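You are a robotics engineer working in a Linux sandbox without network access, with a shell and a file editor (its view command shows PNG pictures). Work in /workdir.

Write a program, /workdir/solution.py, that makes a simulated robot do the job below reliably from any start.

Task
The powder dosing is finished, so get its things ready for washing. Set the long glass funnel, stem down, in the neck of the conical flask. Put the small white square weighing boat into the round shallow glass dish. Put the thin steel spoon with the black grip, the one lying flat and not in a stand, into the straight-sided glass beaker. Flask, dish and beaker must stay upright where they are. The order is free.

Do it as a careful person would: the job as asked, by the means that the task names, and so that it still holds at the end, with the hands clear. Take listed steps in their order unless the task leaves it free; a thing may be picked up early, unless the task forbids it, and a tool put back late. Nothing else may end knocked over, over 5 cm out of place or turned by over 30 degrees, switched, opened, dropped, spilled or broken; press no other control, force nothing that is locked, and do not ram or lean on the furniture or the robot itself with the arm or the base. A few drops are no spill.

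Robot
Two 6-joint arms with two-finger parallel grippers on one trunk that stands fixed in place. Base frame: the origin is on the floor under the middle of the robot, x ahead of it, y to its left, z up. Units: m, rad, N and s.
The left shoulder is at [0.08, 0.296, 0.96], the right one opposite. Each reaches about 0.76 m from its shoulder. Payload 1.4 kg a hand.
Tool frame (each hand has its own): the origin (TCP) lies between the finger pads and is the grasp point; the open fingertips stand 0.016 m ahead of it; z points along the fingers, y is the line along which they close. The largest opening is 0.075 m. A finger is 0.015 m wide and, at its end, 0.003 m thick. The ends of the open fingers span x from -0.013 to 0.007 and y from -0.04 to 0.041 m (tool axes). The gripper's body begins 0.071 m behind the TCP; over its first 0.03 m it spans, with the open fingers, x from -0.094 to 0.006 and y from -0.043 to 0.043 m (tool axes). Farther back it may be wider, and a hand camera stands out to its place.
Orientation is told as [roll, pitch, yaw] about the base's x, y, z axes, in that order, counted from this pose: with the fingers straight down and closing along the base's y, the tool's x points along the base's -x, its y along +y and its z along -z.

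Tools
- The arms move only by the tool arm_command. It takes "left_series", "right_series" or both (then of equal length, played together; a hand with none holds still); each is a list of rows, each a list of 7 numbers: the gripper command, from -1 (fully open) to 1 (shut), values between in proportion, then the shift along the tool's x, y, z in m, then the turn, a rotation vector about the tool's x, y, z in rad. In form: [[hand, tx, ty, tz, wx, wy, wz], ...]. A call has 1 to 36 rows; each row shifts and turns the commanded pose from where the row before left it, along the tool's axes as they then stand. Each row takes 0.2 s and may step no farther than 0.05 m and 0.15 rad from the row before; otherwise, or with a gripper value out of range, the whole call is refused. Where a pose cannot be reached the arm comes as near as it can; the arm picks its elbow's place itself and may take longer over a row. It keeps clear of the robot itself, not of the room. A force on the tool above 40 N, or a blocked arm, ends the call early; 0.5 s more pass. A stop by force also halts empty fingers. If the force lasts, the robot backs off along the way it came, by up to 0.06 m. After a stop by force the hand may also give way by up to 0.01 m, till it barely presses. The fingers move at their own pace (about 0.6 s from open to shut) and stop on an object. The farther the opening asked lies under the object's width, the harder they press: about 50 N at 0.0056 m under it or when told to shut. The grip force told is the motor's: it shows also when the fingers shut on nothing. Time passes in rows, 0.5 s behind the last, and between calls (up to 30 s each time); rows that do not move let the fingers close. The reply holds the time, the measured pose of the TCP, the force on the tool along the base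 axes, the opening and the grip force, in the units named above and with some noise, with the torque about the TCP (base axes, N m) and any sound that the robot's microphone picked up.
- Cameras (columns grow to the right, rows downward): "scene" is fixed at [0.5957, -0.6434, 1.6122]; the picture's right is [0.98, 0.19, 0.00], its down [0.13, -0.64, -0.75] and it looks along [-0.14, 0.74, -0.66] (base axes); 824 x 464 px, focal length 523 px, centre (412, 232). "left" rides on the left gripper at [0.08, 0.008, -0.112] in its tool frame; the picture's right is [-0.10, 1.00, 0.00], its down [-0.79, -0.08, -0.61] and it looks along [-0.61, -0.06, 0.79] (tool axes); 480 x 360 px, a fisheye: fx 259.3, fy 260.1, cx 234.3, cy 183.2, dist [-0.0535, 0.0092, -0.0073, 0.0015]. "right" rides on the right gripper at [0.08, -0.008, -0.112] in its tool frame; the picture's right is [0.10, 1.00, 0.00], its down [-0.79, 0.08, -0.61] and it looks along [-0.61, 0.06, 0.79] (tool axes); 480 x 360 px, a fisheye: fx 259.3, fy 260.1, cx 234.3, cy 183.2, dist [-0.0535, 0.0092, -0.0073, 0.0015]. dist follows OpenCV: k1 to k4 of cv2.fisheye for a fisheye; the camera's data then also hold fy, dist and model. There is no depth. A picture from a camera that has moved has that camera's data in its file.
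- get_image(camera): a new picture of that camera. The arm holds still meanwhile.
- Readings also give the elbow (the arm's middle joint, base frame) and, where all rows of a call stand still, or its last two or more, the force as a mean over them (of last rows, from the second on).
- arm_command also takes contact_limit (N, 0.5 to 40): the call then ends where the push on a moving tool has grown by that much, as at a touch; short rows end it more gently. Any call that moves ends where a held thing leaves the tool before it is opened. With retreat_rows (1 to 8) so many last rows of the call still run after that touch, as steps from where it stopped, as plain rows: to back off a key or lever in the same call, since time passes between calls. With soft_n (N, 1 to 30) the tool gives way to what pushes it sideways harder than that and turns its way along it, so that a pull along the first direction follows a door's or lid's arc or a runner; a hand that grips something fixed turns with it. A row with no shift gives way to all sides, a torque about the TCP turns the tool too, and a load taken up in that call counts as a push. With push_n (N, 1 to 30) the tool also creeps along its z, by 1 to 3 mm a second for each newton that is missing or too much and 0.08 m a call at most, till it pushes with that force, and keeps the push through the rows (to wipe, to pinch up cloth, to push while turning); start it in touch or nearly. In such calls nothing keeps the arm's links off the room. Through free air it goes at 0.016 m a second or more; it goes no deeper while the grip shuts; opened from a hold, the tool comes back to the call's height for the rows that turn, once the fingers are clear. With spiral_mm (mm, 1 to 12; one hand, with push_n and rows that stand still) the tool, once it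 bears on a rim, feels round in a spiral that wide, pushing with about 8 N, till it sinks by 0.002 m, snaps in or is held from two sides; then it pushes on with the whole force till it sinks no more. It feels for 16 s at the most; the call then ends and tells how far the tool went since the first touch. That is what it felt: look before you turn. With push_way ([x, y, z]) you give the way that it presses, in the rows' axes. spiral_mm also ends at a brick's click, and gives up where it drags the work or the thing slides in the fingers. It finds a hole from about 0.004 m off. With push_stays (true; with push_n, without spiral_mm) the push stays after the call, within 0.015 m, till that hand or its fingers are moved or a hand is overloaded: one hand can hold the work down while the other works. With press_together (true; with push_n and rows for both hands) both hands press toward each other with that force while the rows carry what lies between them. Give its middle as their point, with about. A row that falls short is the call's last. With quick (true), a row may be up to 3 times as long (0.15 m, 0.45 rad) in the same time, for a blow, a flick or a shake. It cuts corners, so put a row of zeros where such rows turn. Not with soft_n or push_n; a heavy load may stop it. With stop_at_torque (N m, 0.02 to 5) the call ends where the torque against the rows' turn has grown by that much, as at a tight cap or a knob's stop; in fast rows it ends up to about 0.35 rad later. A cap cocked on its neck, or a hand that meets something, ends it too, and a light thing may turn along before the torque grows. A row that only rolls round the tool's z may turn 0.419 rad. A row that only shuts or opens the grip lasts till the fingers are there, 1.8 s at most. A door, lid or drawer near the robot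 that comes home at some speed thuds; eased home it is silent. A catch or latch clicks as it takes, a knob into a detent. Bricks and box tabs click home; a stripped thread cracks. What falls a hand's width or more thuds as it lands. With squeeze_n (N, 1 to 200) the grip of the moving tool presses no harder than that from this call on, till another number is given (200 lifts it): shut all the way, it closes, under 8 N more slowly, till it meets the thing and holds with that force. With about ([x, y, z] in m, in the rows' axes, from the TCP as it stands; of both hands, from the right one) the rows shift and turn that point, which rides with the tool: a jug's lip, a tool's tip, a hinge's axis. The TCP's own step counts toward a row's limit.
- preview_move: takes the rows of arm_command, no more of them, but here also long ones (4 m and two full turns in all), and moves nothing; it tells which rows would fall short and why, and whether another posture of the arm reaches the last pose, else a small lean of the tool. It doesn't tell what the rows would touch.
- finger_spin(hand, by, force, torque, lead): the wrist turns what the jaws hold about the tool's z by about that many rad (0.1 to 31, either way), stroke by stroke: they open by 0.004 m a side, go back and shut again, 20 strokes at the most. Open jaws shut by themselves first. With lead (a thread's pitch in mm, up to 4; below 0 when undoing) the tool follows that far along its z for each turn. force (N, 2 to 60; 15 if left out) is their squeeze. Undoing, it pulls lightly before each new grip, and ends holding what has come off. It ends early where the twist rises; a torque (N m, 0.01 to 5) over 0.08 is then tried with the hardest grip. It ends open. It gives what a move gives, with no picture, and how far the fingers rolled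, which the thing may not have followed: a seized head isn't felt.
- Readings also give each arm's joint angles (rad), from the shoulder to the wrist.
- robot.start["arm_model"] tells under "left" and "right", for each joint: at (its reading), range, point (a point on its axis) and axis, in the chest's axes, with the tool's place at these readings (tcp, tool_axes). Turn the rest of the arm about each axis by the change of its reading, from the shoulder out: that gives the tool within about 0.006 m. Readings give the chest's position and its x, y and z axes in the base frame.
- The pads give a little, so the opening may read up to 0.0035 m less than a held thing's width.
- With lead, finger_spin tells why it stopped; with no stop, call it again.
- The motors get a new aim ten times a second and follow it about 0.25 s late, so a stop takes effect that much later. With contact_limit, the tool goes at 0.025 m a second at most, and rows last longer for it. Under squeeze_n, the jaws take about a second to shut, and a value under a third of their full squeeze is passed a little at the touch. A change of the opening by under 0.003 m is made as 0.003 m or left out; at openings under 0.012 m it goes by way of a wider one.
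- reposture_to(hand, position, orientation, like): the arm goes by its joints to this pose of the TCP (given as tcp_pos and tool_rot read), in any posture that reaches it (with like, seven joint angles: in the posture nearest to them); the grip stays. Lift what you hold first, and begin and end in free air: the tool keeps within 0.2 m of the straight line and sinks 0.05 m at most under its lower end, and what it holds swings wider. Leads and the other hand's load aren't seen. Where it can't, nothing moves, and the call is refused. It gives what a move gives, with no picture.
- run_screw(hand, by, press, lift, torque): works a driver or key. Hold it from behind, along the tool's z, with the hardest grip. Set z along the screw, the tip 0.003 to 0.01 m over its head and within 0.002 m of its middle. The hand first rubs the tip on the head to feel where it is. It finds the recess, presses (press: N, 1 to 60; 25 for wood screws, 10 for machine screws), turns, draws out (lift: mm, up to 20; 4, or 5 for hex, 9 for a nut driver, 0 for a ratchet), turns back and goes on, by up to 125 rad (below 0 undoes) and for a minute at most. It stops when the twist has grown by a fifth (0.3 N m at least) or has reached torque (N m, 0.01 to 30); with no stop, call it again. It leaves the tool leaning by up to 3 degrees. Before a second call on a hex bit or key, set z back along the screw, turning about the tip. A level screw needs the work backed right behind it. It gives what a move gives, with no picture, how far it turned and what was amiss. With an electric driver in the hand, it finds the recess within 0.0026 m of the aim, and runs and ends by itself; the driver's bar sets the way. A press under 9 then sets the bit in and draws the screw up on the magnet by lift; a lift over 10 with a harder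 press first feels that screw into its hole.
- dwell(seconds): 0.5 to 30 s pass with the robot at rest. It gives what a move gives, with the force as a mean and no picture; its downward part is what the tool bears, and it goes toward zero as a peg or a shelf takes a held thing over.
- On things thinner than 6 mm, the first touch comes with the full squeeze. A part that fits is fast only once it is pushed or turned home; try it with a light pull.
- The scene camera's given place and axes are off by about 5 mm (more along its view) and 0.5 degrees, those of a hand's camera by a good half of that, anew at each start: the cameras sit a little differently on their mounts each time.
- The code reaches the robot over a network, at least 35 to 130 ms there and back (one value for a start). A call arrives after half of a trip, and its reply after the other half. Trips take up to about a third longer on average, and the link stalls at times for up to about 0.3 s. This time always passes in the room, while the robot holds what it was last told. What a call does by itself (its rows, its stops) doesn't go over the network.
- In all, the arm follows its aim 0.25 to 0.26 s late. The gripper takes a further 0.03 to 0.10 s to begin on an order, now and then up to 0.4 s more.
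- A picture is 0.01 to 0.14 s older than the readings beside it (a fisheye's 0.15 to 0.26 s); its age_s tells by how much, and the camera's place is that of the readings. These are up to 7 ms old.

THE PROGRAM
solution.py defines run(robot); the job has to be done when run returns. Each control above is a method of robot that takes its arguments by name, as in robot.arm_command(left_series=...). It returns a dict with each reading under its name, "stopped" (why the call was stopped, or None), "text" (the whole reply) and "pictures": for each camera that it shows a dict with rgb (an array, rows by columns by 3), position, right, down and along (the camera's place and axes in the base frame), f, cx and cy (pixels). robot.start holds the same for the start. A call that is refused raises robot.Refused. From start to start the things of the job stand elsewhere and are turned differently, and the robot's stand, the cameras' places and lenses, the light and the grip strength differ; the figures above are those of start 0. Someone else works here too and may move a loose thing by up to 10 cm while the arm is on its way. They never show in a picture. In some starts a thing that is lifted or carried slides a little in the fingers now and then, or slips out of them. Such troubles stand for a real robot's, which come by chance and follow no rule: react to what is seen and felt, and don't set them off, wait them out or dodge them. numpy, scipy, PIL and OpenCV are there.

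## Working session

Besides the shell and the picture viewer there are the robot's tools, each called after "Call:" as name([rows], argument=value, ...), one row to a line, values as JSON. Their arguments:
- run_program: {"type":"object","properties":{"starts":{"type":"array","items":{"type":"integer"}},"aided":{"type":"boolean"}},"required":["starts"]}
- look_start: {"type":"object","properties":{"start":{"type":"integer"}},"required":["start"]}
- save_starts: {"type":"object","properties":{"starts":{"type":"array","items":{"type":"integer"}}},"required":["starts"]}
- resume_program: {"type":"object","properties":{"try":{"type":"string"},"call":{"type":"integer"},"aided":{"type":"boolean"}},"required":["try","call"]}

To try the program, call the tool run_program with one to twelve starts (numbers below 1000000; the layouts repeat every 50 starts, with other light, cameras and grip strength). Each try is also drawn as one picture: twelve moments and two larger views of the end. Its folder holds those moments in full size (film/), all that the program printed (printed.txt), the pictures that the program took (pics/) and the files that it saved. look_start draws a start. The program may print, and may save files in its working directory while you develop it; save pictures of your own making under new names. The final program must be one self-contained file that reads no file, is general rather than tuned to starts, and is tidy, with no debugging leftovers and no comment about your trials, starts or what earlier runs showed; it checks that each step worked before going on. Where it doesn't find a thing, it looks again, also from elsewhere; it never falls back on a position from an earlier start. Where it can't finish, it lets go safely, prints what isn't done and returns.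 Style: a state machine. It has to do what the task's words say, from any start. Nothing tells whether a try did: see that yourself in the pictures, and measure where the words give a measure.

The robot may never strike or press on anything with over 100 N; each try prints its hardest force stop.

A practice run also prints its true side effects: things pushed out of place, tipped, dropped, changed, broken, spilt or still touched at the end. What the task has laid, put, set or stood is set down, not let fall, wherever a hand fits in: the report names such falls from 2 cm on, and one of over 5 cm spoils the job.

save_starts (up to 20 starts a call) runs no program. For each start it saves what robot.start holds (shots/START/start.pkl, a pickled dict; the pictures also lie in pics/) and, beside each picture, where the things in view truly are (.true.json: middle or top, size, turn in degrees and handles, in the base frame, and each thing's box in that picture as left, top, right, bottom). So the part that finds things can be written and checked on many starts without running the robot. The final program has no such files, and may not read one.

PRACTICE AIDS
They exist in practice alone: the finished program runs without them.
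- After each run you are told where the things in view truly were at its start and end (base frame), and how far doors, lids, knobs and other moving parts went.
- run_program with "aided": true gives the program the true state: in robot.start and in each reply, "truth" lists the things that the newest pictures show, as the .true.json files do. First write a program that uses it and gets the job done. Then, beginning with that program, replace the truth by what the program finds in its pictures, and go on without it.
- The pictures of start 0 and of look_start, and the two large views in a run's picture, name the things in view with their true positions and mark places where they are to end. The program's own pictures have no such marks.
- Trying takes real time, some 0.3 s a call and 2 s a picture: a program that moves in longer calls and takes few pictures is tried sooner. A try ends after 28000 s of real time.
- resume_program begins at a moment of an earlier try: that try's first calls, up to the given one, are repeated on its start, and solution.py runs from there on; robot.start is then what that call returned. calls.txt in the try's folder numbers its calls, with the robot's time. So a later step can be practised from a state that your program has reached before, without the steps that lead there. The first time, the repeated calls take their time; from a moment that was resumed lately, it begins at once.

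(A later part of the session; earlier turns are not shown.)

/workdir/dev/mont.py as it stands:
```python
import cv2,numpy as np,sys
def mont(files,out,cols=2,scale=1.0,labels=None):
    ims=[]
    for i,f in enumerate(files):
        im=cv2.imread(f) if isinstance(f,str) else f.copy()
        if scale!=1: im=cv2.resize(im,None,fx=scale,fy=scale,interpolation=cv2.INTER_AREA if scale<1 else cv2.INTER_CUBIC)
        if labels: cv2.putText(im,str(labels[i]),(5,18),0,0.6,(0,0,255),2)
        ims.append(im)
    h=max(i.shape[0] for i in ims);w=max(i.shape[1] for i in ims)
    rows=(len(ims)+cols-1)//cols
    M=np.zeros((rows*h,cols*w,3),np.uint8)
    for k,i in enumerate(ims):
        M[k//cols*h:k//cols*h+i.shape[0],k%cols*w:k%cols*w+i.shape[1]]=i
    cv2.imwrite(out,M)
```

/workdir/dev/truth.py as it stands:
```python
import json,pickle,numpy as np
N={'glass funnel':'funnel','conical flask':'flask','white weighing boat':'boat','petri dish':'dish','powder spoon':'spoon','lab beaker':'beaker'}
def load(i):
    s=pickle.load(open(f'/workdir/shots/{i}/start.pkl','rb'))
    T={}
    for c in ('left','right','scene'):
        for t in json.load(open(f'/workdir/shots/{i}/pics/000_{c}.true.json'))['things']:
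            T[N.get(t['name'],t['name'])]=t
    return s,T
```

```bash
cd /workdir && cat parts/p4_plan.py
```

```text
# ---------------------------------------------------------------------------------- planning

PROFILES = {                                  # shells about each thing's z: radius + 1j * height
    "beaker": np.array([0.036, 0.036 + 0.095j]),
    "flask": np.array([0.042, 0.042 + 0.01j, 0.0165 + 0.107j, 0.0175 + 0.145j]),
    "dish": np.array([0.044, 0.044 + 0.014j]),
    "funnel": np.array([0.004 - 0.142j, 0.004, 0.045 + 0.094j, 0.094j]),
    "spoon": np.array([0.006 - 0.112j, 0.003 - 0.014j, 0.02 - 0.013j, 0.02 + 0.013j, 0.013j]),
    "boat": np.array([0.03, 0.03 + 0.01j, 0.01j])}
LOAD_BALLS = {
    "funnel": np.vstack([beads([0, 0, -0.138, 0.004], [0, 0, 0, 0.005], 11),
                         beads([0, 0, 0.02, 0.013], [0, 0, 0.065, 0.03], 3),
                         np.c_[ring(0.037, 0.087, 10, LINE)[0], np.full(10, 0.009)]]),
    "spoon": np.vstack([beads([0, 0, -0.106, 0.006], [0, 0, -0.025, 0.004], 7), [[0, 0, 0, 0.016]]]),
    "boat": np.c_[ring(0.024, 0.005, 8, LINE)[0], np.full(8, 0.005)]}
WIDTH = {"boat": 0.046, "spoon": 0.032, "funnel": 0.008}          # where each is gripped
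WIDE = {"boat": 0.07, "spoon": 0.052, "funnel": 0.036}            # opening on the way to it
LOOSE = {"boat": 0.054, "spoon": 0.05, "funnel": 0.044}           # and after letting go
FINGERTIP = np.array([0.006, 0, 0.018])
STEM_GRIP = 0.014                                                 # below the funnel's cone
ENOUGH, PLENTY = 0.002, 0.02                                      # margins of reach and clearance


class Trouble(Exception):
    """A step could not be done, or did not work."""


def pick_one(poses, index):
    return poses[0][index], poses[1][index]


def worth_of(margin):
    """The last millimetres of a margin count most."""
    return margin - 3 * np.maximum(0.008 - margin, 0)


def grid(*ranges):
    return [values.ravel() for values in np.meshgrid(*ranges)]


def grips(name):
    """Ways to take a thing: tool poses in its frame, and what each costs over the best way."""
    if name == "boat":
        side, tilt = grid(np.arange(4) * 90, np.arange(20, 53, 4))
        axes = tool_axes(side * DEG, tilt * DEG)
        return (0.002 * UP - axes @ FINGERTIP, axes), 1e-4 * np.abs(tilt - 30)
    if name == "spoon":
        skew, roll, tilt = grid((-8, 0, 8), (-14, -7, 0, 7, 14), np.arange(3, 37, 3))
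        axes = spin(0, skew * DEG) @ spin(2, roll * DEG) @ spin(1, (90 - tilt) * DEG)
        tips = np.stack([SPOON_GRIP[0] - 0.0035 - 0.0004 * np.abs(roll), 0 * tilt, 0.0003 * tilt], -1)
        return (tips - axes @ FINGERTIP, axes), 1e-4 * (np.abs(tilt - 15) + 5 * np.abs(roll) + 4 * np.abs(skew))
    roll, tilt = grid(np.arange(-45, 46, 15), np.arange(5, 31, 5))
    axes = spin(2, roll * DEG) @ spin(1, (90 - tilt) * DEG)
    return (-STEM_GRIP * UP - axes @ [-0.002, 0, 0.003], axes), 1e-4 * (np.abs(tilt - 15) + 0.7 * np.abs(roll))


def squared(name, seat):
    """A thing's pose in the tool frame once the closing fingers have centred and aligned it."""
    across = unit(seat[1][1] * [1, 1, 0]) if name == "funnel" else np.rint(seat[1][1])
    return seat[0] * [1, 0, 1], turn(np.cross(seat[1] @ across, [0, 1, 0])) @ seat[1]


def above(grasp, height=0.035):
    """A pose from which the hand looks at a thing and goes down to it."""
    return shifted(grasp, height * UP - 0.025 * grasp[1][..., 2])


def lowering(name, grip, vessel, way, depth):
    """Tool poses that hold a thing over (depth 0) or down in (depth 1) its vessel.

    way holds the fingers' heading, how far the thing's top leans that way, and how much the
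    last pose is eased (0 to 1) for an arm that is short of room."""
    heading, lean, ease, depth = np.broadcast_arrays(*np.moveaxis(way, -1, 0), depth)
    if name == "funnel":                                              # it turns about the middle of the neck
        lean = lean * (1 - 0.8 * depth)
        ahead, height = 0 * depth, FLASK_HEIGHT - 0.01 + 0 * depth
        along = (1 - depth) * (FUNNEL_STEM + 0.022) + depth * (STEM_GRIP + 0.023)
    elif name == "spoon":                                             # the grip has to end inside the rim
        ahead, along = -depth * (0.005 + 0.05 * np.sin(lean)), SPOON_LENGTH + 0 * depth
        height = (1 - depth) * (BEAKER_HEIGHT + 0.02) + depth * (0.007 + 0.009 * ease)
    else:
        ahead, along, height = -0.006 * ease, 0 * depth, 0.004 - 0.02 * np.sin(lean) + 0.04 * (1 - depth)
    facing = spin(2, heading)
    axes = facing @ spin(1, lean) @ spin(2, -np.arctan2(grip[1][1, 2], grip[1][0, 2]))
    position = vessel + ahead[..., None] * facing[..., 0] + height[..., None] * UP + along[..., None] * axes[..., 2]
    return compose((position, axes), grip)


def withdrawn(name, pose):
    """Where the hand goes when it has let go."""
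    back, up = {"boat": (0.02, 0.045), "spoon": (0.06, 0.02), "funnel": (0.07, 0.015)}[name]
    way = pose[1][..., 2] if name == "boat" else unit(pose[1][..., 2] * [1, 1, 0])
    return shifted(pose, up * UP - back * way)


class Planner:
    """Finds poses and paths that the arms reach and that touch nothing."""

    def __init__(self, world):
        self.world = world

    def other(self, arm):
        return next(other for other in self.world.arms.values() if other is not arm)

    def load_of(self, arm):
        return next(((thing.name, thing.seat()) for thing in self.world.things.values() if thing.holder is arm), None)

    def clearance(self, arm, joints, opening, load=None, work=(), others=None):
        """The least gap at each posture. The fingers and the load may come near the things named in work."""
        balls, tool = arm.balls(joints, opening), arm.frames(joints)[3]
        leeway = 0.014 * bool(work) * (np.linalg.norm(balls[..., :3] - tool[0][..., None, :], axis=-1) < 0.055)
        own = balls.shape[-2]
        if load:
            balls = np.concatenate([balls, placed(compose(tool, load[1]), LOAD_BALLS[load[0]])], -2)
        points = balls[..., :3]
        gaps = points[..., 2] - BENCH + bool(work) * (np.arange(balls.shape[-2]) >= own)
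        free_to = np.full(gaps.shape, 0.585)          # the bench is taken to be free only up to the job's things
        for thing in self.world.things.values():
            if not thing.known or isinstance(thing.holder, Arm):
                continue
            position, axes = thing.pose()
            profile = PROFILES[thing.name]
            far = max((position[0] + axes[0, 2] * profile.imag + profile.real * np.hypot(*axes[0, :2]))) + 0.025
            free_to = np.maximum(free_to, far - 1.2 * np.maximum(np.abs(points[..., 1] - position[1]) - 0.05, 0))
            if work[:1] == (thing.name,):
                continue
            count = own if thing.name in work else None
            local = (points[..., :count, :] - position) @ axes
            flat = (np.hypot(local[..., 0], local[..., 1]) + 1j * local[..., 2])[..., None] - profile[:-1]
            steps = np.diff(profile)
            apart = np.abs(flat - np.clip((flat / steps).real, 0, 1) * steps).min(-1)
            gaps[..., :count] = np.minimum(gaps[..., :count], apart)
        gaps[..., :own] += leeway
        gaps = np.minimum(gaps, free_to - points[..., 0] + 0.01)
        if others is None:
            others = self.other(arm).balls(self.other(arm).joints, OPEN)
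        flat = points.reshape(-1, 3)
        for ball in others[(np.abs(others[:, :3] - np.clip(others[:, :3], flat.min(0), flat.max(0))) < 0.1).all(1)]:
            gaps = np.minimum(gaps, np.linalg.norm(points - ball[:3], axis=-1) - ball[3] - 0.015)
        return (gaps - balls[..., 3]).min(-1)

    def margin(self, arm, poses, opening, load=None, work=(), others=None):
        """The lesser of reach and clearance at each tool pose, up to PLENTY."""
        joints, room = arm.solve(poses)
        room = np.array(np.minimum(room, PLENTY))
        near = room > -0.005
        if near.any():
            room[near] = np.minimum(room[near], self.clearance(arm, joints[near], opening, load, work, others))
        return room

    def placing(self, arm, name, grip, others=None):
        """The best way to put a thing, held so, into its vessel: worth, margin and way."""
        vessel = self.world.things[VESSEL[name]].pose()[0]
        straight = np.arctan2(*(vessel - arm_root(arm.hand))[1::-1])
        leans = np.array({"boat": [0, -5], "spoon": [16, 19, 22], "funnel": [0, -5, -10]}[name])
        swing, lean, ease = grid(np.arange(-60, 61, 10), leans, [0] if name == "funnel" else [0, 0.5, 1])
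        ways, work = np.stack([straight + swing * DEG, lean * DEG, ease], -1), (name, VESSEL[name])
        last = lowering(name, grip, vessel, ways, 1)
        margin = np.minimum(*(self.margin(arm, pose, LOOSE[name], None, work, others)
                              for pose in (last, withdrawn(name, last))))
        cost = 4e-5 * np.abs(swing) + 4e-4 * np.abs(lean - leans[0]) + 0.005 * ease
        best = np.argsort(cost - worth_of(margin))[:20]
        poses = lowering(name, grip, vessel, ways[best, None], np.array([0, 0.4, 0.8, 1]))
        margin = np.minimum(margin[best], self.margin(arm, poses, WIDTH[name], (name, inverse(grip)), work, others).min(1))
        worth = worth_of(margin) - cost[best]
        return worth.max(), margin[worth.argmax()], ways[best[worth.argmax()]]

    def taking(self, thing, arms):
        """The best hand and grip for taking a thing and putting it into its vessel: margin, arm, grip."""
        ways, costs = grips(thing.name)
        grasps, best, nobody = compose(thing.pose(), ways), (-np.inf, -np.inf, None, None), np.zeros((0, 4))
        for arm in arms:
            margins = np.minimum(*(self.margin(arm, poses, WIDE[thing.name], None, (thing.name,), nobody)
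                                   for poses in (grasps, above(grasps))))
            worths = worth_of(margins)
            for k in np.argsort(costs - worths):
                if worths[k] - costs[k] > best[0] and margins[k] > -0.005:
                    grip = inverse(squared(thing.name, inverse(pick_one(ways, k))))
                    worth, margin, _ = self.placing(arm, thing.name, grip, nobody)
                    worth = min(worths[k], worth) + 0.1 * (worths[k] + worth - 2 * PLENTY) - costs[k]
                    if worth > best[0]:
                        best = worth, min(margins[k], margin), arm, pick_one(ways, k)
        return best[1:]

    def lookout(self, arm, point, others):
        """A pose from which this arm's camera sees a point from near by, or None."""
        straight = np.arctan2(*(point - arm_root(arm.hand))[1::-1])
        swing, tilt, distance = grid(np.arange(-45, 46, 15), (35, 45, 55, 65), (0.2, 0.25, 0.3, 0.36, 0.43))
        axes = tool_axes(straight + swing * DEG, tilt * DEG)
        eye = point - distance[:, None] * (axes @ [-0.35, 0, 0.94])
        poses = eye - axes @ arm.mount[0], axes
        sight = point + np.linspace(0.3, 1, 12)[:, None, None] * (eye - point)
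        free = (np.linalg.norm(sight[..., None, :] - others[:, :3], axis=-1) - others[:, 3]).min((0, 2))
        margin = self.margin(arm, poses, OPEN, others=others + [0, 0, 0, 0.02])
        worth = np.where(margin > 0.012, margin + 0.5 * np.minimum(free, 0.04) - 0.06 * distance, -1)
        return pick_one(poses, worth.argmax()) if worth.max() > -1 else None

    def route(self, arm, goal):
        """A smooth path of joint angles to the goal that keeps its distance from everything."""
        share = np.linspace(0, 1, 31)[:, None]
        line = arm.joints + share * (goal - arm.joints)
        bulges = np.hstack([6.75 * share * (1 - share) ** 2, 6.75 * share ** 2 * (1 - share)])
        load, opening = self.load_of(arm), arm.opening
        ends = self.clearance(arm, line[[0, -1]], opening, load)
        wanted = np.minimum(0.035, np.minimum(ends[0] + 0.15 * share[:, 0], ends[1] + 0.15 * (1 - share[:, 0])))
        least = np.minimum(0.006, np.minimum(ends[0] + 0.1 * share[:, 0], ends[1] + 0.1 * (1 - share[:, 0])) - 0.003)
        best = np.zeros((2, 6))
        for sigma in (0.0, 0.25, 0.2, 0.15, 0.1, 0.1, 0.06, 0.06, 0.3, 0.2, 0.1, 0.06):
            bends = best + sigma * self.world.rng.normal(size=(36 if sigma else 1, 2, 6)) * [0.6, 1, 1, 1, 0.5, 0.5]
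            bends[0] = best
            paths = np.clip(line + bulges @ bends, np.minimum(JOINT_LOW + 0.03, line), np.maximum(JOINT_HIGH - 0.03, line))
            gaps = self.clearance(arm, paths[:, 1::2], opening, load)
            lack = np.maximum(wanted[1::2] - gaps, 0)
            k = (lack.max(1) + lack.mean(1) + 0.004 * np.square(bends).sum((1, 2))).argmin()
            best, path = bends[k], paths[k]
            if lack[k].max() < 0.008:
                break
        if (self.clearance(arm, path, opening, load) < least).any():
            raise Trouble(f"no free path for the {arm.hand} arm")
        return path
```

```bash
cd /workdir && cat parts/p5_task.py; cat dev/debug.py; cat dev/build.sh
```

```text
# ------------------------------------------------------------------------------------ moving

class Driver:
    """Moves the arms to true poses and takes the pictures."""

    def __init__(self, robot, world, planner):
        self.robot, self.world, self.planner = robot, world, planner

    def look(self, *cameras):
        for camera in cameras:
            self.world.study(camera, self.robot.get_image(camera=camera)["pictures"][camera])

    def send(self, arm, steps, **options):
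        rows = [[float(arm.grip), *map(float, step)] for step in steps]
        reply = self.robot.arm_command(**{arm.hand + "_series": rows}, **options)
        for each in self.world.arms.values():
            each.read(reply)
        if reply["stopped"]:
            raise Trouble(f"the {arm.hand} arm stopped: {reply['stopped']}")

    def follow(self, arm, path, pace=1.0):
        """Runs along a path of joint angles, easing in and out."""
        def steps_along(joints):
            poses = links(arm.hand, joints)[3]
            shift, axes = compose(inverse(pick_one(poses, slice(-1))), pick_one(poses, slice(1, None)))
            return np.hstack([shift, turn_of(axes)])

        effort = np.linalg.norm(steps_along(path).reshape(-1, 2, 3), axis=-1) / [0.028, 0.085]
        progress = np.r_[0, np.cumsum(effort.max(1) + 1e-9)]
        share = np.linspace(0, 1, int(1.3 * progress[-1] / pace) + 2)
        times = (share - 0.6 * np.sin(2 * np.pi * share) / (2 * np.pi)) * progress[-1]
        steps = steps_along(np.stack([np.interp(times, progress, angles) for angles in path.T], -1))
        for part in np.array_split(steps, len(steps) // 35 + 1):
            self.send(arm, [*part, np.zeros(6)])

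    def travel(self, arm, pose, pace=1.0):
        """Goes to a pose by any free path."""
        joints, room = arm.solve(pose)
        if room < -0.003:
            raise Trouble(f"the {arm.hand} arm does not reach")
        self.follow(arm, self.planner.route(arm, joints), pace)

    def glide(self, arm, pose, pace=0.4):
        """Goes straight to a pose near by."""
        share = np.linspace(0, 1, 9)[:, None]
        path = arm.solve(twisted(arm.pose(), share * twist_between(arm.pose(), pose)))[0]
        self.follow(arm, np.clip(path + (1 - share) * (arm.joints - path[0]), JOINT_LOW, JOINT_HIGH), pace)

    def settle(self, arm, pose, point=np.zeros(3), within=0.0015):
        """Glides to a pose till a point that rides with the tool is there; returns how far off it stays."""
        for attempt in range(4):
            off = np.linalg.norm(apply(pose[1], point) + pose[0] - apply(arm.pose()[1], point) - arm.pose()[0])
            if attempt == 3 or off < within and np.linalg.norm(twist_between(arm.pose(), pose)[3:]) < 1.5 * DEG:
                return off
            self.glide(arm, pose)

    def open_to(self, arm, opening):
        arm.grip = 1 - 2 * opening / OPEN
        self.send(arm, np.zeros((2, 6)))

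    def shut(self, arm, force):
        arm.grip = 1.0
        self.send(arm, np.zeros((8, 6)), squeeze_n=force)

    def park(self, arm):
        pose = np.array([0.3, 0.3 * SIDE[arm.hand], 1.12]), tool_axes(0.0, 35 * DEG)
        if np.linalg.norm(arm.pose()[0] - pose[0]) > 0.04:
            self.travel(arm, pose)


# ----------------------------------------------------------------------------- state machine

SQUEEZE = {"boat": 7, "spoon": 25, "funnel": 25}
LOW_END = {"boat": 0.0, "spoon": SPOON_LENGTH, "funnel": FUNNEL_STEM}
VIEWPOINTS = ((0.40, 0.30, 1.09, 0, 25), (0.46, 0.15, 1.11, -20, 30), (0.46, 0.05, 1.11, -30, 38),
              (0.36, 0.38, 1.08, 15, 20), (0.34, 0.12, 1.07, -25, 15))        # x, y, z, yaw, tilt of the left hand
TRIES = 5


class State(enum.Enum):
    RAISE = "lift the hands over the bench"
    SURVEY = "find all things"
    CHOOSE = "pick the next thing, the hand and the grip"
    APPROACH = "bring the hand over the thing"
    GRASP = "take hold of it"
    LIFT = "lift it and see how it sits in the fingers"
    CARRY = "bring it over its vessel"
    ALIGN = "line it up with the vessel's mouth"
    LOWER = "lower it in"
    RELEASE = "let go and draw back"
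    CHECK = "see that it is in"
    RECOVER = "get clear after a step that failed"
    PUT_BACK = "lay a thing down again where it was"
    FINISH = "park the hands and check the whole job"
    DONE = "nothing more to do"


class Task:
    """Each state is a method of the same name that returns the next state."""

    def __init__(self, robot):
        self.robot, self.world = robot, World(robot)
        self.planner = Planner(self.world)
        self.driver = Driver(robot, self.world, self.planner)
        self.done, self.tries = set(), dict.fromkeys(VESSEL, 0)
        self.thing = self.vessel = self.arm = self.grip = self.way = self.taken_at = None

    def run(self):
        state = State.RAISE
        while state is not State.DONE:
            try:
                STEP_NOTE(self, state)
                state = getattr(self, "do_" + state.name.lower())()
            except (Trouble, self.robot.Refused) as trouble:
                print(f"Could not {state.value}: {trouble}")
                state = State.DONE if state in (State.RECOVER, State.FINISH) else State.RECOVER
        for name in VESSEL:
            print(f"The {name} is {'' if name in self.done else 'NOT '}in the {VESSEL[name]}.")

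    def do_raise(self):
        pictures = self.robot.start["pictures"]
        self.world.study("scene", pictures["scene"])
        for arm in self.world.arms.values():
            self.world.calibrate_mount(arm, pictures[arm.hand])
            position = arm.pose()[0]
            if position[2] < 1.0:
                self.driver.glide(arm, shifted(arm.pose(), (1.0 - position[2]) * UP), 1.0)
            high = [(np.array([0.3, 0.3 * SIDE[arm.hand], z]), tool_axes(0.0, tilt * DEG))
                    for z, tilt in ((1.05, 15), (1.12, 35))]
            self.driver.follow(arm, np.vstack([np.linspace(a, b, 8) for a, b in itertools.pairwise(
                [arm.joints] + [arm.solve(pose)[0] for pose in high])]))
        return State.SURVEY

    def do_survey(self):
        self.driver.look("scene", *SIDE)
        for (x, y, z, yaw, tilt), arm in itertools.product(VIEWPOINTS, self.world.arms.values()):
            if all(thing.known for thing in self.world.things.values()):
                break
            side = SIDE[arm.hand]
            pose = np.array([x, y * side, z]), tool_axes(yaw * side * DEG, tilt * DEG)
            self.driver.park(self.planner.other(arm))
            if self.planner.margin(arm, pose, OPEN) > 0.01:
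                self.driver.travel(arm, pose)
                self.driver.look(arm.hand, "scene")
        return State.CHOOSE

    def do_choose(self):
        for name in VESSEL:
            thing, vessel = self.world.things[name], self.world.things[VESSEL[name]]
            if name in self.done or self.tries[name] >= TRIES or not (thing.known and vessel.known):
                continue
            margin, arm, grip = self.planner.taking(thing, self.world.arms.values())
            PRINT(name, margin, arm and arm.hand)
            if margin > -ENOUGH:
                self.tries[name] += 1
                self.thing, self.vessel, self.arm, self.grip = thing, vessel, arm, grip
                return State.APPROACH
        return State.FINISH

    def grasp_pose(self):
        return compose(self.thing.pose(), self.grip)

    def do_approach(self):
        arm, thing, wide = self.arm, self.thing, WIDE[self.thing.name]
        self.driver.park(self.planner.other(arm))
        planned = thing.pose()
        for height in (0.09, 0.035):
            pose = above(self.grasp_pose(), height)
            if height > 0.05 and self.planner.margin(arm, pose, wide) < 0.01:
                continue
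            opening = OPEN if self.planner.margin(arm, pose, OPEN) > 0.015 else wide
            if abs(opening - arm.opening) > 0.004:
                self.driver.open_to(arm, opening)
            self.driver.travel(arm, pose)
            self.driver.look("scene", arm.hand)
            if arm.hand not in thing.seen_by:
                thing.known = False
                raise Trouble(f"the {thing.name} is not there")
            if np.abs(twist_between(planned, thing.pose()) / spread(0.02, 8 * DEG)).max() > 1:
                return State.CHOOSE
        return State.GRASP

    def do_grasp(self):
        arm, thing = self.arm, self.thing
        if self.planner.margin(arm, self.grasp_pose(), WIDE[thing.name], work=(thing.name,)) < -2 * ENOUGH:
            return State.CHOOSE
        self.driver.open_to(arm, WIDE[thing.name])
        self.driver.settle(arm, above(self.grasp_pose()), within=0.004)
        self.driver.glide(arm, shifted(self.grasp_pose(), 0.004 * UP))
        self.driver.look(arm.hand)
        if np.linalg.norm(self.grasp_pose()[0] - arm.pose()[0]) > 0.015:
            raise Trouble(f"the {thing.name} is not between the fingers")
        self.driver.settle(arm, self.grasp_pose(), FINGERTIP)
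        self.driver.shut(arm, SQUEEZE[thing.name])
        if not self.holding():
            raise Trouble(f"the fingers did not close on the {thing.name}")
        self.taken_at = thing.pose()
        thing.attach(arm, squared(thing.name, compose(inverse(arm.pose()), thing.pose())),
                     spread([0.002, 0.0008, 0.002], np.array([1.5, 2, 1.5]) * DEG))
        return State.LIFT

    def holding(self):
        width = WIDTH[self.thing.name]
        return self.arm.grip == 1 and 0.75 * width - 0.003 < self.arm.opening < width + 0.006

    def see_load(self):
        self.driver.look(self.arm.hand)
        if not self.holding():
            raise Trouble(f"the {self.thing.name} has left the fingers")

    def do_lift(self):
        self.driver.glide(self.arm, above(self.arm.pose(), 0.03))
        self.see_load()
        return State.CARRY

    def lowered(self, depth):
        return lowering(self.thing.name, inverse(self.thing.seat()), self.vessel.pose()[0], self.way, depth)

    def low_end(self):
        return compose(self.thing.seat(), (-LOW_END[self.thing.name] * UP, np.eye(3)))[0]

    def do_carry(self):
        self.driver.park(self.planner.other(self.arm))
        _, margin, self.way = self.planner.placing(self.arm, self.thing.name, inverse(self.thing.seat()))
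        PRINT(margin, self.way)
        if margin < -ENOUGH:
            return State.PUT_BACK
        self.driver.travel(self.arm, shifted(self.lowered(0), 0.01 * UP), 0.8)
        return State.ALIGN

    def watch(self):
        """Lets the free hand look at the vessel's mouth from the side."""
        helper, arm = self.planner.other(self.arm), self.arm
        postures = [arm.joints] + [arm.solve(pose)[0] for pose in (
            self.lowered(1), withdrawn(self.thing.name, self.lowered(1)))]
        mouth = self.vessel.pose()[0] + (PROFILES[self.vessel.name][-1].imag + 0.02) * UP
        pose = self.planner.lookout(helper, mouth, np.vstack(arm.balls(np.array(postures), OPEN)))
        if pose is not None:
            self.driver.travel(helper, pose)
        self.driver.look(helper.hand)

    def do_align(self):
        arm, vessel, helper = self.arm, self.vessel, self.planner.other(self.arm)
        planned = vessel.pose()[0]
        vessel.seen_by.clear()
        self.see_load()
        self.driver.look("scene")
        if vessel.name == "flask" or not vessel.seen_by:
            self.watch()
        if not vessel.seen_by:
            raise Trouble(f"the {vessel.name} is not there")
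        if np.linalg.norm(vessel.pose()[0] - planned) > 0.02:
            return State.CARRY
        self.driver.settle(arm, self.lowered(0), self.low_end())
        if vessel.name == "flask":
            self.see_load()
            self.driver.look(helper.hand, "scene")
            self.driver.settle(arm, self.lowered(0), self.low_end())
        return State.LOWER

    def do_lower(self):
        arm, name = self.arm, self.thing.name
        for depth in {"boat": (0.85,), "spoon": (0.4, 0.85), "funnel": (0.2, 0.55, 0.9)}[name]:
            self.driver.glide(arm, self.lowered(depth))
            self.see_load()
            if name == "funnel":
                self.driver.look(self.planner.other(arm).hand)
        self.driver.settle(arm, self.lowered(1), self.low_end())
        return State.RELEASE

    def do_release(self):
        arm, thing, name = self.arm, self.thing, self.thing.name
        pose = thing.pose()
        for opening in (0.013, 0.017, 0.021, 0.025, 0.029) if name == "funnel" else ():
            self.driver.open_to(arm, opening)
        self.driver.open_to(arm, LOOSE[name])
        seat = compose(inverse(self.vessel.pose()), pose)
        if name == "funnel":
            seat, doubt = ((FUNNEL_STEM + 0.004) * UP, np.eye(3)), spread([0.006, 0.006, 0.003], [4 * DEG, 4 * DEG, 0])
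        elif name == "spoon":
            doubt = spread([0.008, 0.008, 0.006], [6 * DEG, 6 * DEG, 12 * DEG])
        else:
            seat, doubt = lying(name, *seat[0][:2], yaw_of(seat)), spread([0.005, 0.005, 0.001], [0, 0, 6 * DEG])
            seat = shifted(seat, (0.002 - BENCH) * UP)
        thing.attach(self.vessel, seat, doubt)
        self.driver.glide(arm, withdrawn(name, arm.pose()))
        return State.CHECK

    def do_check(self):
        self.driver.look(self.arm.hand, "scene", self.planner.other(self.arm).hand)
        PRINT(self.thing.seen_by, self.thing.seat())
        self.done.add(self.thing.name)
        return State.CHOOSE

    def do_put_back(self):
        return State.DONE

    def do_recover(self):
        return State.DONE

    def do_finish(self):
        for arm in self.world.arms.values():
            self.driver.park(arm)
        self.driver.look("scene")
        return State.DONE


def run(robot):
    Task(robot).run()


def PRINT(*a): pass
def STEP_NOTE(*a): pass

# ================= development only =================
import pickle,time
np.set_printoptions(precision=4,suppress=True,linewidth=200)
_TN={'glass funnel':'funnel','conical flask':'flask','white weighing boat':'boat','petri dish':'dish','powder spoon':'spoon','lab beaker':'beaker'}
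_D=dict(log=[],replies=[],notes=[],n=0,truth={},ims=[],state='')
def PRINT(*a): _D['log'].append(' '.join(str(np.round(x,4)) if isinstance(x,float) else str(x).replace('\n','') for x in a))
def NOTE(v,t,m,s): _D['notes'].append(f'{t.name[:3]} {m:.2f}'+('' if s>.9 else ' FOUND' if s<0 else f'({s:.1f})'))
def STEP_NOTE(task,state): _D['state']=state.name;PRINT('==',state.name,'call',len(_D['replies']))
def _true_pose(name,t):
    c=np.array(t['centre'])
    if name in('funnel','spoon'):
        R=spin(2,np.radians(t['yaw']+180))@spin(1,np.radians(t['tilt']));return c+R[:,2]*(FUNNEL_STEM-.118 if name=='funnel' else SPOON_LENGTH-.062),R
    return c-UP*t['size'][2]/2,spin(2,np.radians(t['yaw']))
def SHOW(W,view):
    x=W.belief.mean;im=cv2.cvtColor((255*(view.gray/255)**.8).astype('u1'),cv2.COLOR_GRAY2BGR)
    im[...,0]=np.where(view.usable>0,im[...,0],np.minimum(im[...,0].astype(int)+50,255));im=cv2.resize(im,None,fx=2,fy=2,interpolation=cv2.INTER_CUBIC)
    for t in W.things.values():
        if not t.known: continue
        px,an,la,w,_=view.trace(t.name,compose(inverse(view.pose_at(x)),t.pose()))
        for p,ww in zip(px,w):
            if ww>0 and abs(p).max()<3000: cv2.circle(im,(int((p[0]+.5)*8-2),int((p[1]+.5)*8-2)),6,(0,0,255) if view.name in t.seen_by else (0,200,200),-1,cv2.LINE_AA,2)
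    cv2.putText(im,f"{_D['n']} {_D['state']} {view.name}",(8,30),0,1,(0,160,0),2)
    cv2.imwrite(f"v{_D['n']:03d}.jpg",im,[1,80])
    e=[]
    for n,t in W.things.items():
        if n in _D['truth'] and t.known and (t.holder is not None or n=='flask'):
            T=_D['truth'][n];p=t.pose()
            c=p[0]+p[1][:,2]*{'funnel':-.024,'spoon':-.0495,'boat':.005,'flask':.0725}[n]
            e.append(f"{n[:3]} err{((c-T['centre'])*1000).round(0)} tilt {np.degrees(np.arccos(p[1][2,2])):.0f}/{T['tilt']}")
    PRINT(f"v{_D['n']}",view.name,*_D['notes'],'|',*e);_D['n']+=1;_D['notes'].clear()
class _Spy:
    def __init__(s,r): s.r,s.start,s.Refused=r,r.start,r.Refused
    def get_image(s,**k):
        x=s.r.get_image(**k);_D['truth']={_TN.get(t['name']):t for t in x.get('truth',[])}
        _D['replies'].append(('get_image',k,{a:({c:{f:(cv2.imencode('.png',v)[1] if f=='rgb' else v) for f,v in p.items()} for c,p in b.items()} if a=='pictures' else b) for a,b in x.items()}));return x
    def arm_command(s,**k):
        x=s.r.arm_command(**k);_D['replies'].append(('arm_command',k,x));h='left' if 'left_series' in k else 'right';rows=np.array(k[h+'_series'])
        extra=[l for l in x['text'].split('\n') if not l.startswith(('t:','left_','right_','chest','left joints','right joints'))]
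        PRINT('  ',h[0],len(rows),'d%.1f'%(1000*np.linalg.norm(rows[:,1:4].sum(0))),'t',x['t'],np.array(x[h+'_tcp_pos']),'F',x[h+'_force'],'o',x[h+'_opening'],x[h+'_finger_force'],x['stopped'] or '',*extra);return x
_settle=Driver.settle
def _s(self,arm,pose,*a,**k):
    o=_settle(self,arm,pose,*a,**k);PRINT('   settled %.1f'%(1000*o),(twist_between(pose,arm.pose())*spread(1000,1/DEG)).round(1));return o
Driver.settle=_s
_run=run
def run(robot):
    t0=time.process_time()
    try: _run(_Spy(robot))
    finally:
        PRINT('cpu',round(time.process_time()-t0))
        open('log.txt','w').write('\n'.join(_D['log'])+'\n');pickle.dump((dict(robot.start),_D['replies']),open('log.pkl','wb'))
#!/bin/bash
cd /workdir; if [ "$1" = final ]; then cat parts/p*.py > solution.py; else cat parts/p*.py dev/debug.py > solution.py; fi; python -m py_compile solution.py && rm -rf __pycache__
```

```bash
cd /workdir && ls runs runs/005_start8 | head -80 && cut -c1-170 runs/005_start8/log.txt | grep -v '^   [lr] ' | head -120; cat dev/lib.py dev/sh.py
```

```text
runs:
003_start0
004_start0
004_start7
004_start8
005_start8

runs/005_start8:
calls.txt
film
film.png
log.pkl
log.txt
pics
printed.txt
solution.py
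v000.jpg
v001.jpg
v002.jpg
v003.jpg
v004.jpg
v005.jpg
v006.jpg
v007.jpg
v008.jpg
v009.jpg
v010.jpg
v011.jpg
v012.jpg
v013.jpg
v014.jpg
v015.jpg
v016.jpg
v017.jpg
v018.jpg
v019.jpg
v020.jpg
v021.jpg
v022.jpg
v023.jpg
v024.jpg
v025.jpg
v026.jpg
v027.jpg
v028.jpg
v029.jpg
v030.jpg
v031.jpg
v032.jpg
v033.jpg
v034.jpg
v035.jpg
v036.jpg
v037.jpg
v038.jpg
v039.jpg
v040.jpg
v041.jpg
v042.jpg
v043.jpg
v044.jpg
v045.jpg
v046.jpg
v047.jpg
v048.jpg
== RAISE call 0
v0 scene bea 0.41 FOUND bea 0.41 fun 0.50 FOUND fun 0.49 fla 0.52 FOUND fla 0.52 dis 0.61 FOUND dis 0.61 spo 0.53 FOUND spo 0.53 boa 0.35 FOUND boa 0.37 |
== SURVEY call 2
v1 scene bea 0.41 fun 0.50 fla 0.52 dis 0.62 spo 0.53 boa 0.37 | fla err[ 6. -8.  1.] tilt 0/0
v2 left bea 0.24 fun 0.45 fla 0.30 dis 0.58 spo 0.53 boa 0.41 | fla err[ 5. -9.  1.] tilt 0/0
v3 right bea 0.37 fun 0.50 fla 0.53(0.6) dis 0.44(0.7) spo 0.51 boa 0.28 | fla err[ 5. -8.  1.] tilt 0/0
== CHOOSE call 5
boat 0.0178 left
== APPROACH call 5
v4 scene bea 0.43 fun 0.55 fla 0.52 dis 0.61 spo 0.55 boa 0.38 | fla err[ 5. -8.  1.] tilt 0/0
v5 left boa 0.63(0.7) | fla err[ 4. -7.  1.] tilt 0/0
v6 scene bea 0.42 fun 0.55 fla 0.52 dis 0.57(0.7) spo 0.54 boa 0.45(0.8) | fla err[ 4. -7.  1.] tilt 0/0
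v7 left dis 0.64(0.5) boa 0.59 | fla err[ 5. -8.  1.] tilt 0/0
== GRASP call 11
   settled 1.1 [ 0.6 -0.2  0.9 -0.   0.1  0. ]
v8 left dis 0.57(0.6) boa 0.49 | fla err[ 5. -8.  1.] tilt 0/0
   settled 1.1 [-0.3  0.2 -1.   0.1  0.   0.1]
== LIFT call 18
v9 left dis 0.58(0.6) boa 0.53(0.5) | fla err[ 6. -8.  1.] tilt 0/0 boa err[ 9. -4.  0.] tilt 2/2
== CARRY call 20
0.0184 [-0.1039  0.      0.    ]
== ALIGN call 21
v10 left bea 0.31 fun 0.41(0.9) fla 0.21 dis 0.58 boa 0.48(0.5) fla 0.21 | fla err[ 6. -8.  1.] tilt 0/0 boa err[11. -4. -0.] tilt 2/2
v11 scene bea 0.41 fun 0.51 fla 0.51 dis 0.54(0.9) spo 0.53 boa 0.19(0.4) | fla err[ 6. -8.  1.] tilt 0/0 boa err[11. -3. -0.] tilt 2/2
   settled 1.1 [ 0.5 -0.2  0.8  0.2 -0.3 -0.2]
== LOWER call 26
v12 left bea 0.22 fun 0.30(0.9) fla 0.26(0.7) dis 0.44(0.9) boa 0.53(0.6) | fla err[ 6. -7.  1.] tilt 0/0 boa err[10. -4. -4.] tilt 7/1
   settled 1.5 [-0.  -0.5 -1.4 -0.1 -0.1  0.1]
== RELEASE call 30
== CHECK call 32
v13 left bea 0.36 fun 0.41 fla 0.14 dis 0.51 boa 0.47 fla 0.13 | fla err[ 5. -8.  1.] tilt 0/0 boa err[ 8. -5. -1.] tilt 0/0
v14 scene bea 0.41 fun 0.49 fla 0.51 dis 0.44 spo 0.53 boa 0.29 | fla err[ 5. -8.  1.] tilt 0/0 boa err[ 9. -4. -1.] tilt 0/0
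v15 right bea 0.35 fun 0.50 fla 0.52(0.6) dis 0.29(0.7) spo 0.52 boa 0.25(0.9) | fla err[ 5. -8.  1.] tilt 0/0 boa err[ 9. -4. -1.] tilt 0/0
{'left', 'scene', 'right'} (array([-0.0012,  0.0004,  0.003 ]), array([[ 0.9935,  0.1142,  0.    ],       [-0.1142,  0.9935,  0.    ],       [ 0.    ,  0.    ,  1.    ]])
== CHOOSE call 35
spoon 0.0137 right
== APPROACH call 35
v16 scene bea 0.43 fun 0.54(0.4) fla 0.53 spo -0.03(0.7) spo -0.03(0.7) spo 0.57 FOUND spo 0.57 | fla err[ 5. -8.  1.] tilt 0/0 boa err[ 9. -4. -1.] tilt 0/0
v17 right fun 0.47(0.9) fla 0.57(0.4) spo 0.30(0.8) | fla err[ 4. -9.  1.] tilt 0/0 boa err[ 7. -4. -1.] tilt 0/0
== CHOOSE call 39
spoon 0.0185 right
== APPROACH call 39
v18 scene bea 0.42 fla 0.53 dis 0.51 spo 0.03(0.6) boa 0.27 spo 0.03(0.6) spo 0.49 FOUND spo 0.52(0.7) | fla err[ 4. -9.  1.] tilt 0/0 boa err[ 7. -3. -1.] tilt 0/0
v19 right bea 0.39(0.4) fun 0.44(0.8) spo 0.52(0.9) | fla err[ 3. -9.  1.] tilt 0/0 boa err[ 7. -3. -1.] tilt 0/0
== GRASP call 42
   settled 1.3 [-1.1  0.3 -0.6 -0.   0.3 -0. ]
v20 right fun 0.36(0.7) fla 0.35(0.6) spo 0.51(0.9) | fla err[ 4. -9.  1.] tilt 0/0 boa err[ 8. -3. -1.] tilt 0/0
   settled 2.2 [-0.7 -0.5 -2.   0.1  0.2 -0.1]
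== LIFT call 50
v21 right fun 0.41(0.7) fla 0.38(0.6) spo 0.49(0.6) | fla err[ 5. -9.  1.] tilt 0/0 spo err[ 4. -7.  0.] tilt 91/91 boa err[ 8. -3. -1.] tilt 0/0
== CARRY call 52
0.0185 [0.1663 0.3316 0.    ]
== ALIGN call 53
v22 right fla 0.31(0.4) spo 0.57(0.6) | fla err[ 5. -9.  1.] tilt 0/0 spo err[  8. -11.  -4.] tilt 17/19 boa err[ 8. -3. -1.] tilt 0/0
v23 scene bea 0.41 fla 0.53(0.4) spo 0.36(0.4) | fla err[ 4. -9.  1.] tilt 0/0 spo err[ -0. -12.  -3.] tilt 23/19 boa err[ 8. -3. -1.] tilt 0/0
   settled 1.1 [ 0.6 -0.1 -0.7  0.1 -0.1 -0. ]
== LOWER call 57
v24 right fla 0.35(0.5) spo 0.56(0.6) | fla err[ 5. -9.  1.] tilt 0/0 spo err[  1. -13.  -0.] tilt 17/15 boa err[ 8. -3. -1.] tilt 0/0
v25 right bea 0.40(0.6) fla 0.34(0.6) spo 0.56(0.6) | fla err[ 5. -9.  1.] tilt 0/0 spo err[ 4. -7.  1.] tilt 18/17 boa err[ 8. -3. -1.] tilt 0/0
   settled 0.8 [ 0.8  0.6 -0.2  0.1  0.5  0.2]
== RELEASE call 62
== CHECK call 64
v26 right bea 0.34(0.7) fla 0.29(0.9) spo 0.58(0.9) | fla err[ 5. -9.  1.] tilt 0/0 spo err[ 6. -8. -2.] tilt 20/24 boa err[ 8. -3. -1.] tilt 0/0
v27 scene bea 0.29(0.9) fun 0.54 fla 0.50 dis 0.53 spo 0.49 boa 0.27 | fla err[ 4. -8.  1.] tilt 0/0 spo err[ 2. -8.  0.] tilt 25/24 boa err[ 8. -2. -1.] tilt 0/0
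v28 left bea 0.26 fun 0.46 fla 0.30 dis 0.48 spo 0.44 boa 0.47 | fla err[ 4. -8.  1.] tilt 0/0 spo err[ 2. -8.  0.] tilt 24/24 boa err[ 8. -3.  0.] tilt 0/0
{'left', 'scene', 'right'} (array([0.018 , 0.0023, 0.1071]), array([[ 0.8971, -0.1701,  0.4078],       [ 0.1592,  0.9854,  0.0607],       [-0.4121,  0.0105,  0.9111]]))
== CHOOSE call 67
funnel 0.0153 left
== APPROACH call 67
v29 scene bea 0.33 fun 0.55 fla 0.50 dis 0.53(0.3) spo 0.48 | fla err[ 4. -8.  1.] tilt 0/0 spo err[ 3. -8.  0.] tilt 24/24 boa err[ 8. -3.  0.] tilt 0/0
v30 left bea 0.32 fun 0.39(0.8) dis 0.53(0.4) spo 0.49 | fla err[ 3. -7.  1.] tilt 0/0 spo err[ 2. -7.  1.] tilt 24/24 boa err[ 7. -4.  0.] tilt 0/0
== GRASP call 72
   settled 3.6 [ 1.2  1.5 -3.   0.3  0.3  0.4]
v31 left bea 0.33 fun 0.34(0.5) fla 0.40(0.4) spo 0.42 | fla err[ 3. -8.  1.] tilt 0/0 spo err[ 2. -7.  1.] tilt 24/24 boa err[ 7. -4.  0.] tilt 0/0
   settled 1.4 [-0.2 -0.3 -1.3 -0.2  0.1  0.2]
== LIFT call 79
v32 left bea 0.28 fla 0.55(0.4) spo 0.47 | fun err[ 4. -4. -0.] tilt 81/82 fla err[ 3. -7.  1.] tilt 0/0 spo err[ 2. -7.  1.] tilt 24/24 boa err[ 7. -4.  0.] tilt nan/0
== CARRY call 81
0.0133 [-0.5654  0.      0.    ]
== ALIGN call 83
v33 left | fun err[ 1. -2.  4.] tilt 0/1 fla err[ 3. -7.  1.] tilt 0/0 spo err[ 2. -7.  1.] tilt 24/24 boa err[ 7. -4.  0.] tilt nan/0
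v34 scene bea 0.31 fla 0.49 dis 0.54 fun 0.25(0.9) spo 0.48 boa 0.29 | fun err[ 4. -3.  2.] tilt 1/1 fla err[ 3. -7.  1.] tilt 0/0 spo err[ 2. -7.  1.] tilt 24/24 boa err
v35 right bea 0.38(0.4) fla 0.40(0.7) dis 0.47 spo 0.60(0.7) boa 0.21 boa 0.21 | fun err[ 5. -4.  1.] tilt 2/1 fla err[ 3. -7.  1.] tilt 0/0 spo err[ 2. -7.  1.] tilt 24/
   settled 6.4 [ 2.4 -0.5 -6.2  0.2  0.3  0.2]
v36 left | fun err[ 4. -2.  3.] tilt 0/0 fla err[ 3. -7.  1.] tilt 0/0 spo err[ 2. -7.  1.] tilt 24/24 boa err[ 6. -4. -0.] tilt nan/0
v37 right bea 0.38(0.4) fla 0.38(0.7) dis 0.46 fun 0.38(0.4) spo 0.61(0.7) boa 0.22 boa 0.22 | fun err[ 6. -1. -3.] tilt 1/0 fla err[ 3. -7.  1.] tilt 0/0 spo err[ 2. -7.
v38 scene bea 0.33 fla 0.49 dis 0.54(0.8) fun 0.32(0.8) spo 0.50 boa 0.28 | fun err[ 3. -3. -3.] tilt 0/0 fla err[ 3. -7.  1.] tilt 0/0 spo err[ 2. -7.  1.] tilt 24/24 bo
   settled 5.4 [-1.1  1.8  5.1 -0.3  0.   0.2]
== LOWER call 96
v39 left | fun err[ 2. -6. -3.] tilt 0/0 fla err[ 3. -7.  1.] tilt 0/0 spo err[ 2. -7.  1.] tilt 24/24 boa err[ 6. -4. -0.] tilt 0/0
v40 right bea 0.41(0.4) fla 0.38(0.7) dis 0.45 fun 0.34(0.4) spo 0.61(0.7) boa 0.24 | fun err[ 3. -7. -6.] tilt 1/0 fla err[ 3. -7.  1.] tilt 0/0 spo err[ 2. -7.  1.] til
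v41 left fla 0.21(0.3) spo 0.62(0.4) | fun err[ 4. -4. -4.] tilt 0/1 fla err[ 3. -7.  1.] tilt 0/0 spo err[ 2. -7.  1.] tilt 23/24 boa err[ 7. -3. -0.] tilt 0/0
v42 right bea 0.39(0.4) fla 0.40(0.7) dis 0.45 fun 0.35(0.6) spo 0.61(0.7) boa 0.24 | fun err[ 6. -4. -3.] tilt 1/1 fla err[ 3. -7.  1.] tilt 0/0 spo err[ 3. -7.  1.] til
v43 left bea 0.37(0.6) fla 0.21(0.4) spo 0.46(0.8) | fun err[ 4. -6. -3.] tilt 1/1 fla err[ 3. -7.  1.] tilt 0/0 spo err[ 4. -6. -0.] tilt 23/24 boa err[ 7. -3. -0.] tilt
v44 right bea 0.38(0.4) fla 0.39(0.7) dis 0.46 fun 0.41(0.8) spo 0.62(0.7) boa 0.24 | fun err[ 5. -7. -2.] tilt 1/1 fla err[ 3. -7.  1.] tilt 0/0 spo err[ 4. -6.  0.] til
   settled 1.8 [ 0.4 -0.1 -1.1 -0.  -0.4 -0.1]
== RELEASE call 108
== CHECK call 115
v45 left bea 0.31(0.7) fla 0.16(0.5) fun 0.27(0.6) spo 0.49(0.8) | fun err[-0. -6. -1.] tilt 0/4 fla err[ 2. -8.  1.] tilt 0/0 spo err[ 5. -6. -0.] tilt 23/24 boa err[ 8.
v46 scene bea 0.34 fla 0.51 fun 0.31 spo 0.50 | fun err[ 3. -8.  1.] tilt 1/4 fla err[ 3. -7.  1.] tilt 0/0 spo err[ 3. -6. -0.] tilt 23/24 boa err[ 8. -3. -0.] tilt 0/0
v47 right bea 0.38(0.4) fla 0.40(0.7) dis 0.43(0.9) fun 0.37(0.8) spo 0.61(0.7) boa 0.21 boa 0.21 | fun err[ 3. -7.  2.] tilt 1/4 fla err[ 3. -7.  1.] tilt 0/0 spo err[ 3
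{'left', 'scene', 'right'} (array([-0.0016, -0.0085,  0.1479]), array([[ 1.    , -0.0001, -0.0059],       [-0.0001,  0.9998, -0.0178],       [ 0.0059,  0.0178,  0.9998]])
== CHOOSE call 118
== FINISH call 118
v48 scene bea 0.31 fla 0.47 dis 0.49 fun 0.32 spo 0.46 boa 0.28 | fun err[ 3. -8.  2.] tilt 1/4 fla err[ 3. -7.  1.] tilt 0/0 spo err[ 3. -6.  0.] tilt 23/24 boa err[ 7. 
cpu 38
import glob,pickle,json,time
for _f in sorted(glob.glob('/workdir/parts/p*.py')): exec(compile(open(_f).read(),_f,'exec'))
from truth import load,N as TN
from mont import mont
np.set_printoptions(precision=4,suppress=True,linewidth=170)
def true_pose(name,t):
    c=np.array(t['centre'])
    if name=='funnel':
        a=np.radians(t['yaw']+180);R=spin(2,a)@spin(1,np.radians(t['tilt']));return c+R[:,2]*(FUNNEL_STEM-.118),R
    if name=='spoon':
        a=np.radians(t['yaw']+180);R=spin(2,a)@spin(1,np.radians(t['tilt']));return c+R[:,2]*(SPOON_LENGTH-.062),R
    if name=='beaker': c=c-.002*np.array([np.cos(np.radians(t['yaw'])),np.sin(np.radians(t['yaw'])),0])
    return lying(name,c[0],c[1],np.radians(t['yaw']))
def tdict(lst): return {TN.get(t['name'],t['name']):t for t in lst}
def draw(view,things,state,z=2,gain=1.0):
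    g=view.gray
    im=cv2.resize(np.clip((g-np.median(g[g>100]))*gain+190 if gain!=1 else g,0,255).astype('u1'),None,fx=z,fy=z,interpolation=cv2.INTER_CUBIC);im=cv2.cvtColor(im,cv2.COLOR_GRAY2BGR)
    im[...,0]=np.where(cv2.resize(view.usable,None,fx=z,fy=z,interpolation=cv2.INTER_NEAREST)>0,im[...,0],np.minimum(im[...,0].astype(int)+60,255))
    for t in things:
        px,an,la,w,_=view.trace(t.name,compose(inverse(view.pose_at(state)),t.pose_at(state)))
        us=view.usable[view.cell(px)]
        for p,ww,l,u in zip(px,w,la,us):
            if ww>0 and abs(p).max()<3000: cv2.circle(im,(int((p[0]+.5)*z*4-2),int((p[1]+.5)*z*4-2)),4,[(0,0,255),(0,200,0),(0,200,0),(255,0,0)][l//12] if u else (0,200,200),-1,cv2.LINE_AA,2)
    return im
def free_body(B,name,pose,L):
    sl=B.claim(6);return Body(name,sl,lambda x:twisted(pose,x[...,sl]*L))
def search(B,slots,pairs,n=3000,rng=np.random.default_rng(0),keep=False):
    best=None
    X=B.draws(slots,n,rng)
    sc=sum(v.match(t.name,t.pose_at(X),v.pose_at(X),2,2)[0] for v,t in pairs)-.003*(X[:,slots]**2).sum(1)
    for k in np.argsort(-sc)[:5]:
        x,c=B.fit(pairs,X[k]);s=sum(v.match(t.name,t.pose_at(x),v.pose_at(x))[0] for v,t in pairs)
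        if best is None or s>best[0]: best=s,x
    return best
import kin
def rpose(r,h): return np.array(r[h+'_tcp_pos']),Rotation.from_euler('xyz',r[h+'_tool_rot']).as_matrix()@kin.DOWN

def runlog(name):
    d=sorted(glob.glob(f'/workdir/runs/{name}'))[-1];start,rep=pickle.load(open(d+'/log.pkl','rb'))
    for kind,k,x in rep:
        if kind=='get_image':
            for p in x['pictures'].values(): p['rgb']=cv2.imdecode(p['rgb'],1)
    return start,rep
import sys,glob;from mont import mont
d=glob.glob(f'/workdir/runs/{sys.argv[1]}')[-1]
import cv2
ims=[cv2.imread(f'{d}/v{int(k):03d}.jpg') for k in sys.argv[3:]];c=int(sys.argv[2]);w=1500//c
mont([cv2.resize(i,(w,int(i.shape[0]*w/i.shape[1])),interpolation=cv2.INTER_AREA) for i in ims],'/workdir/dev/z.png',cols=c)
```

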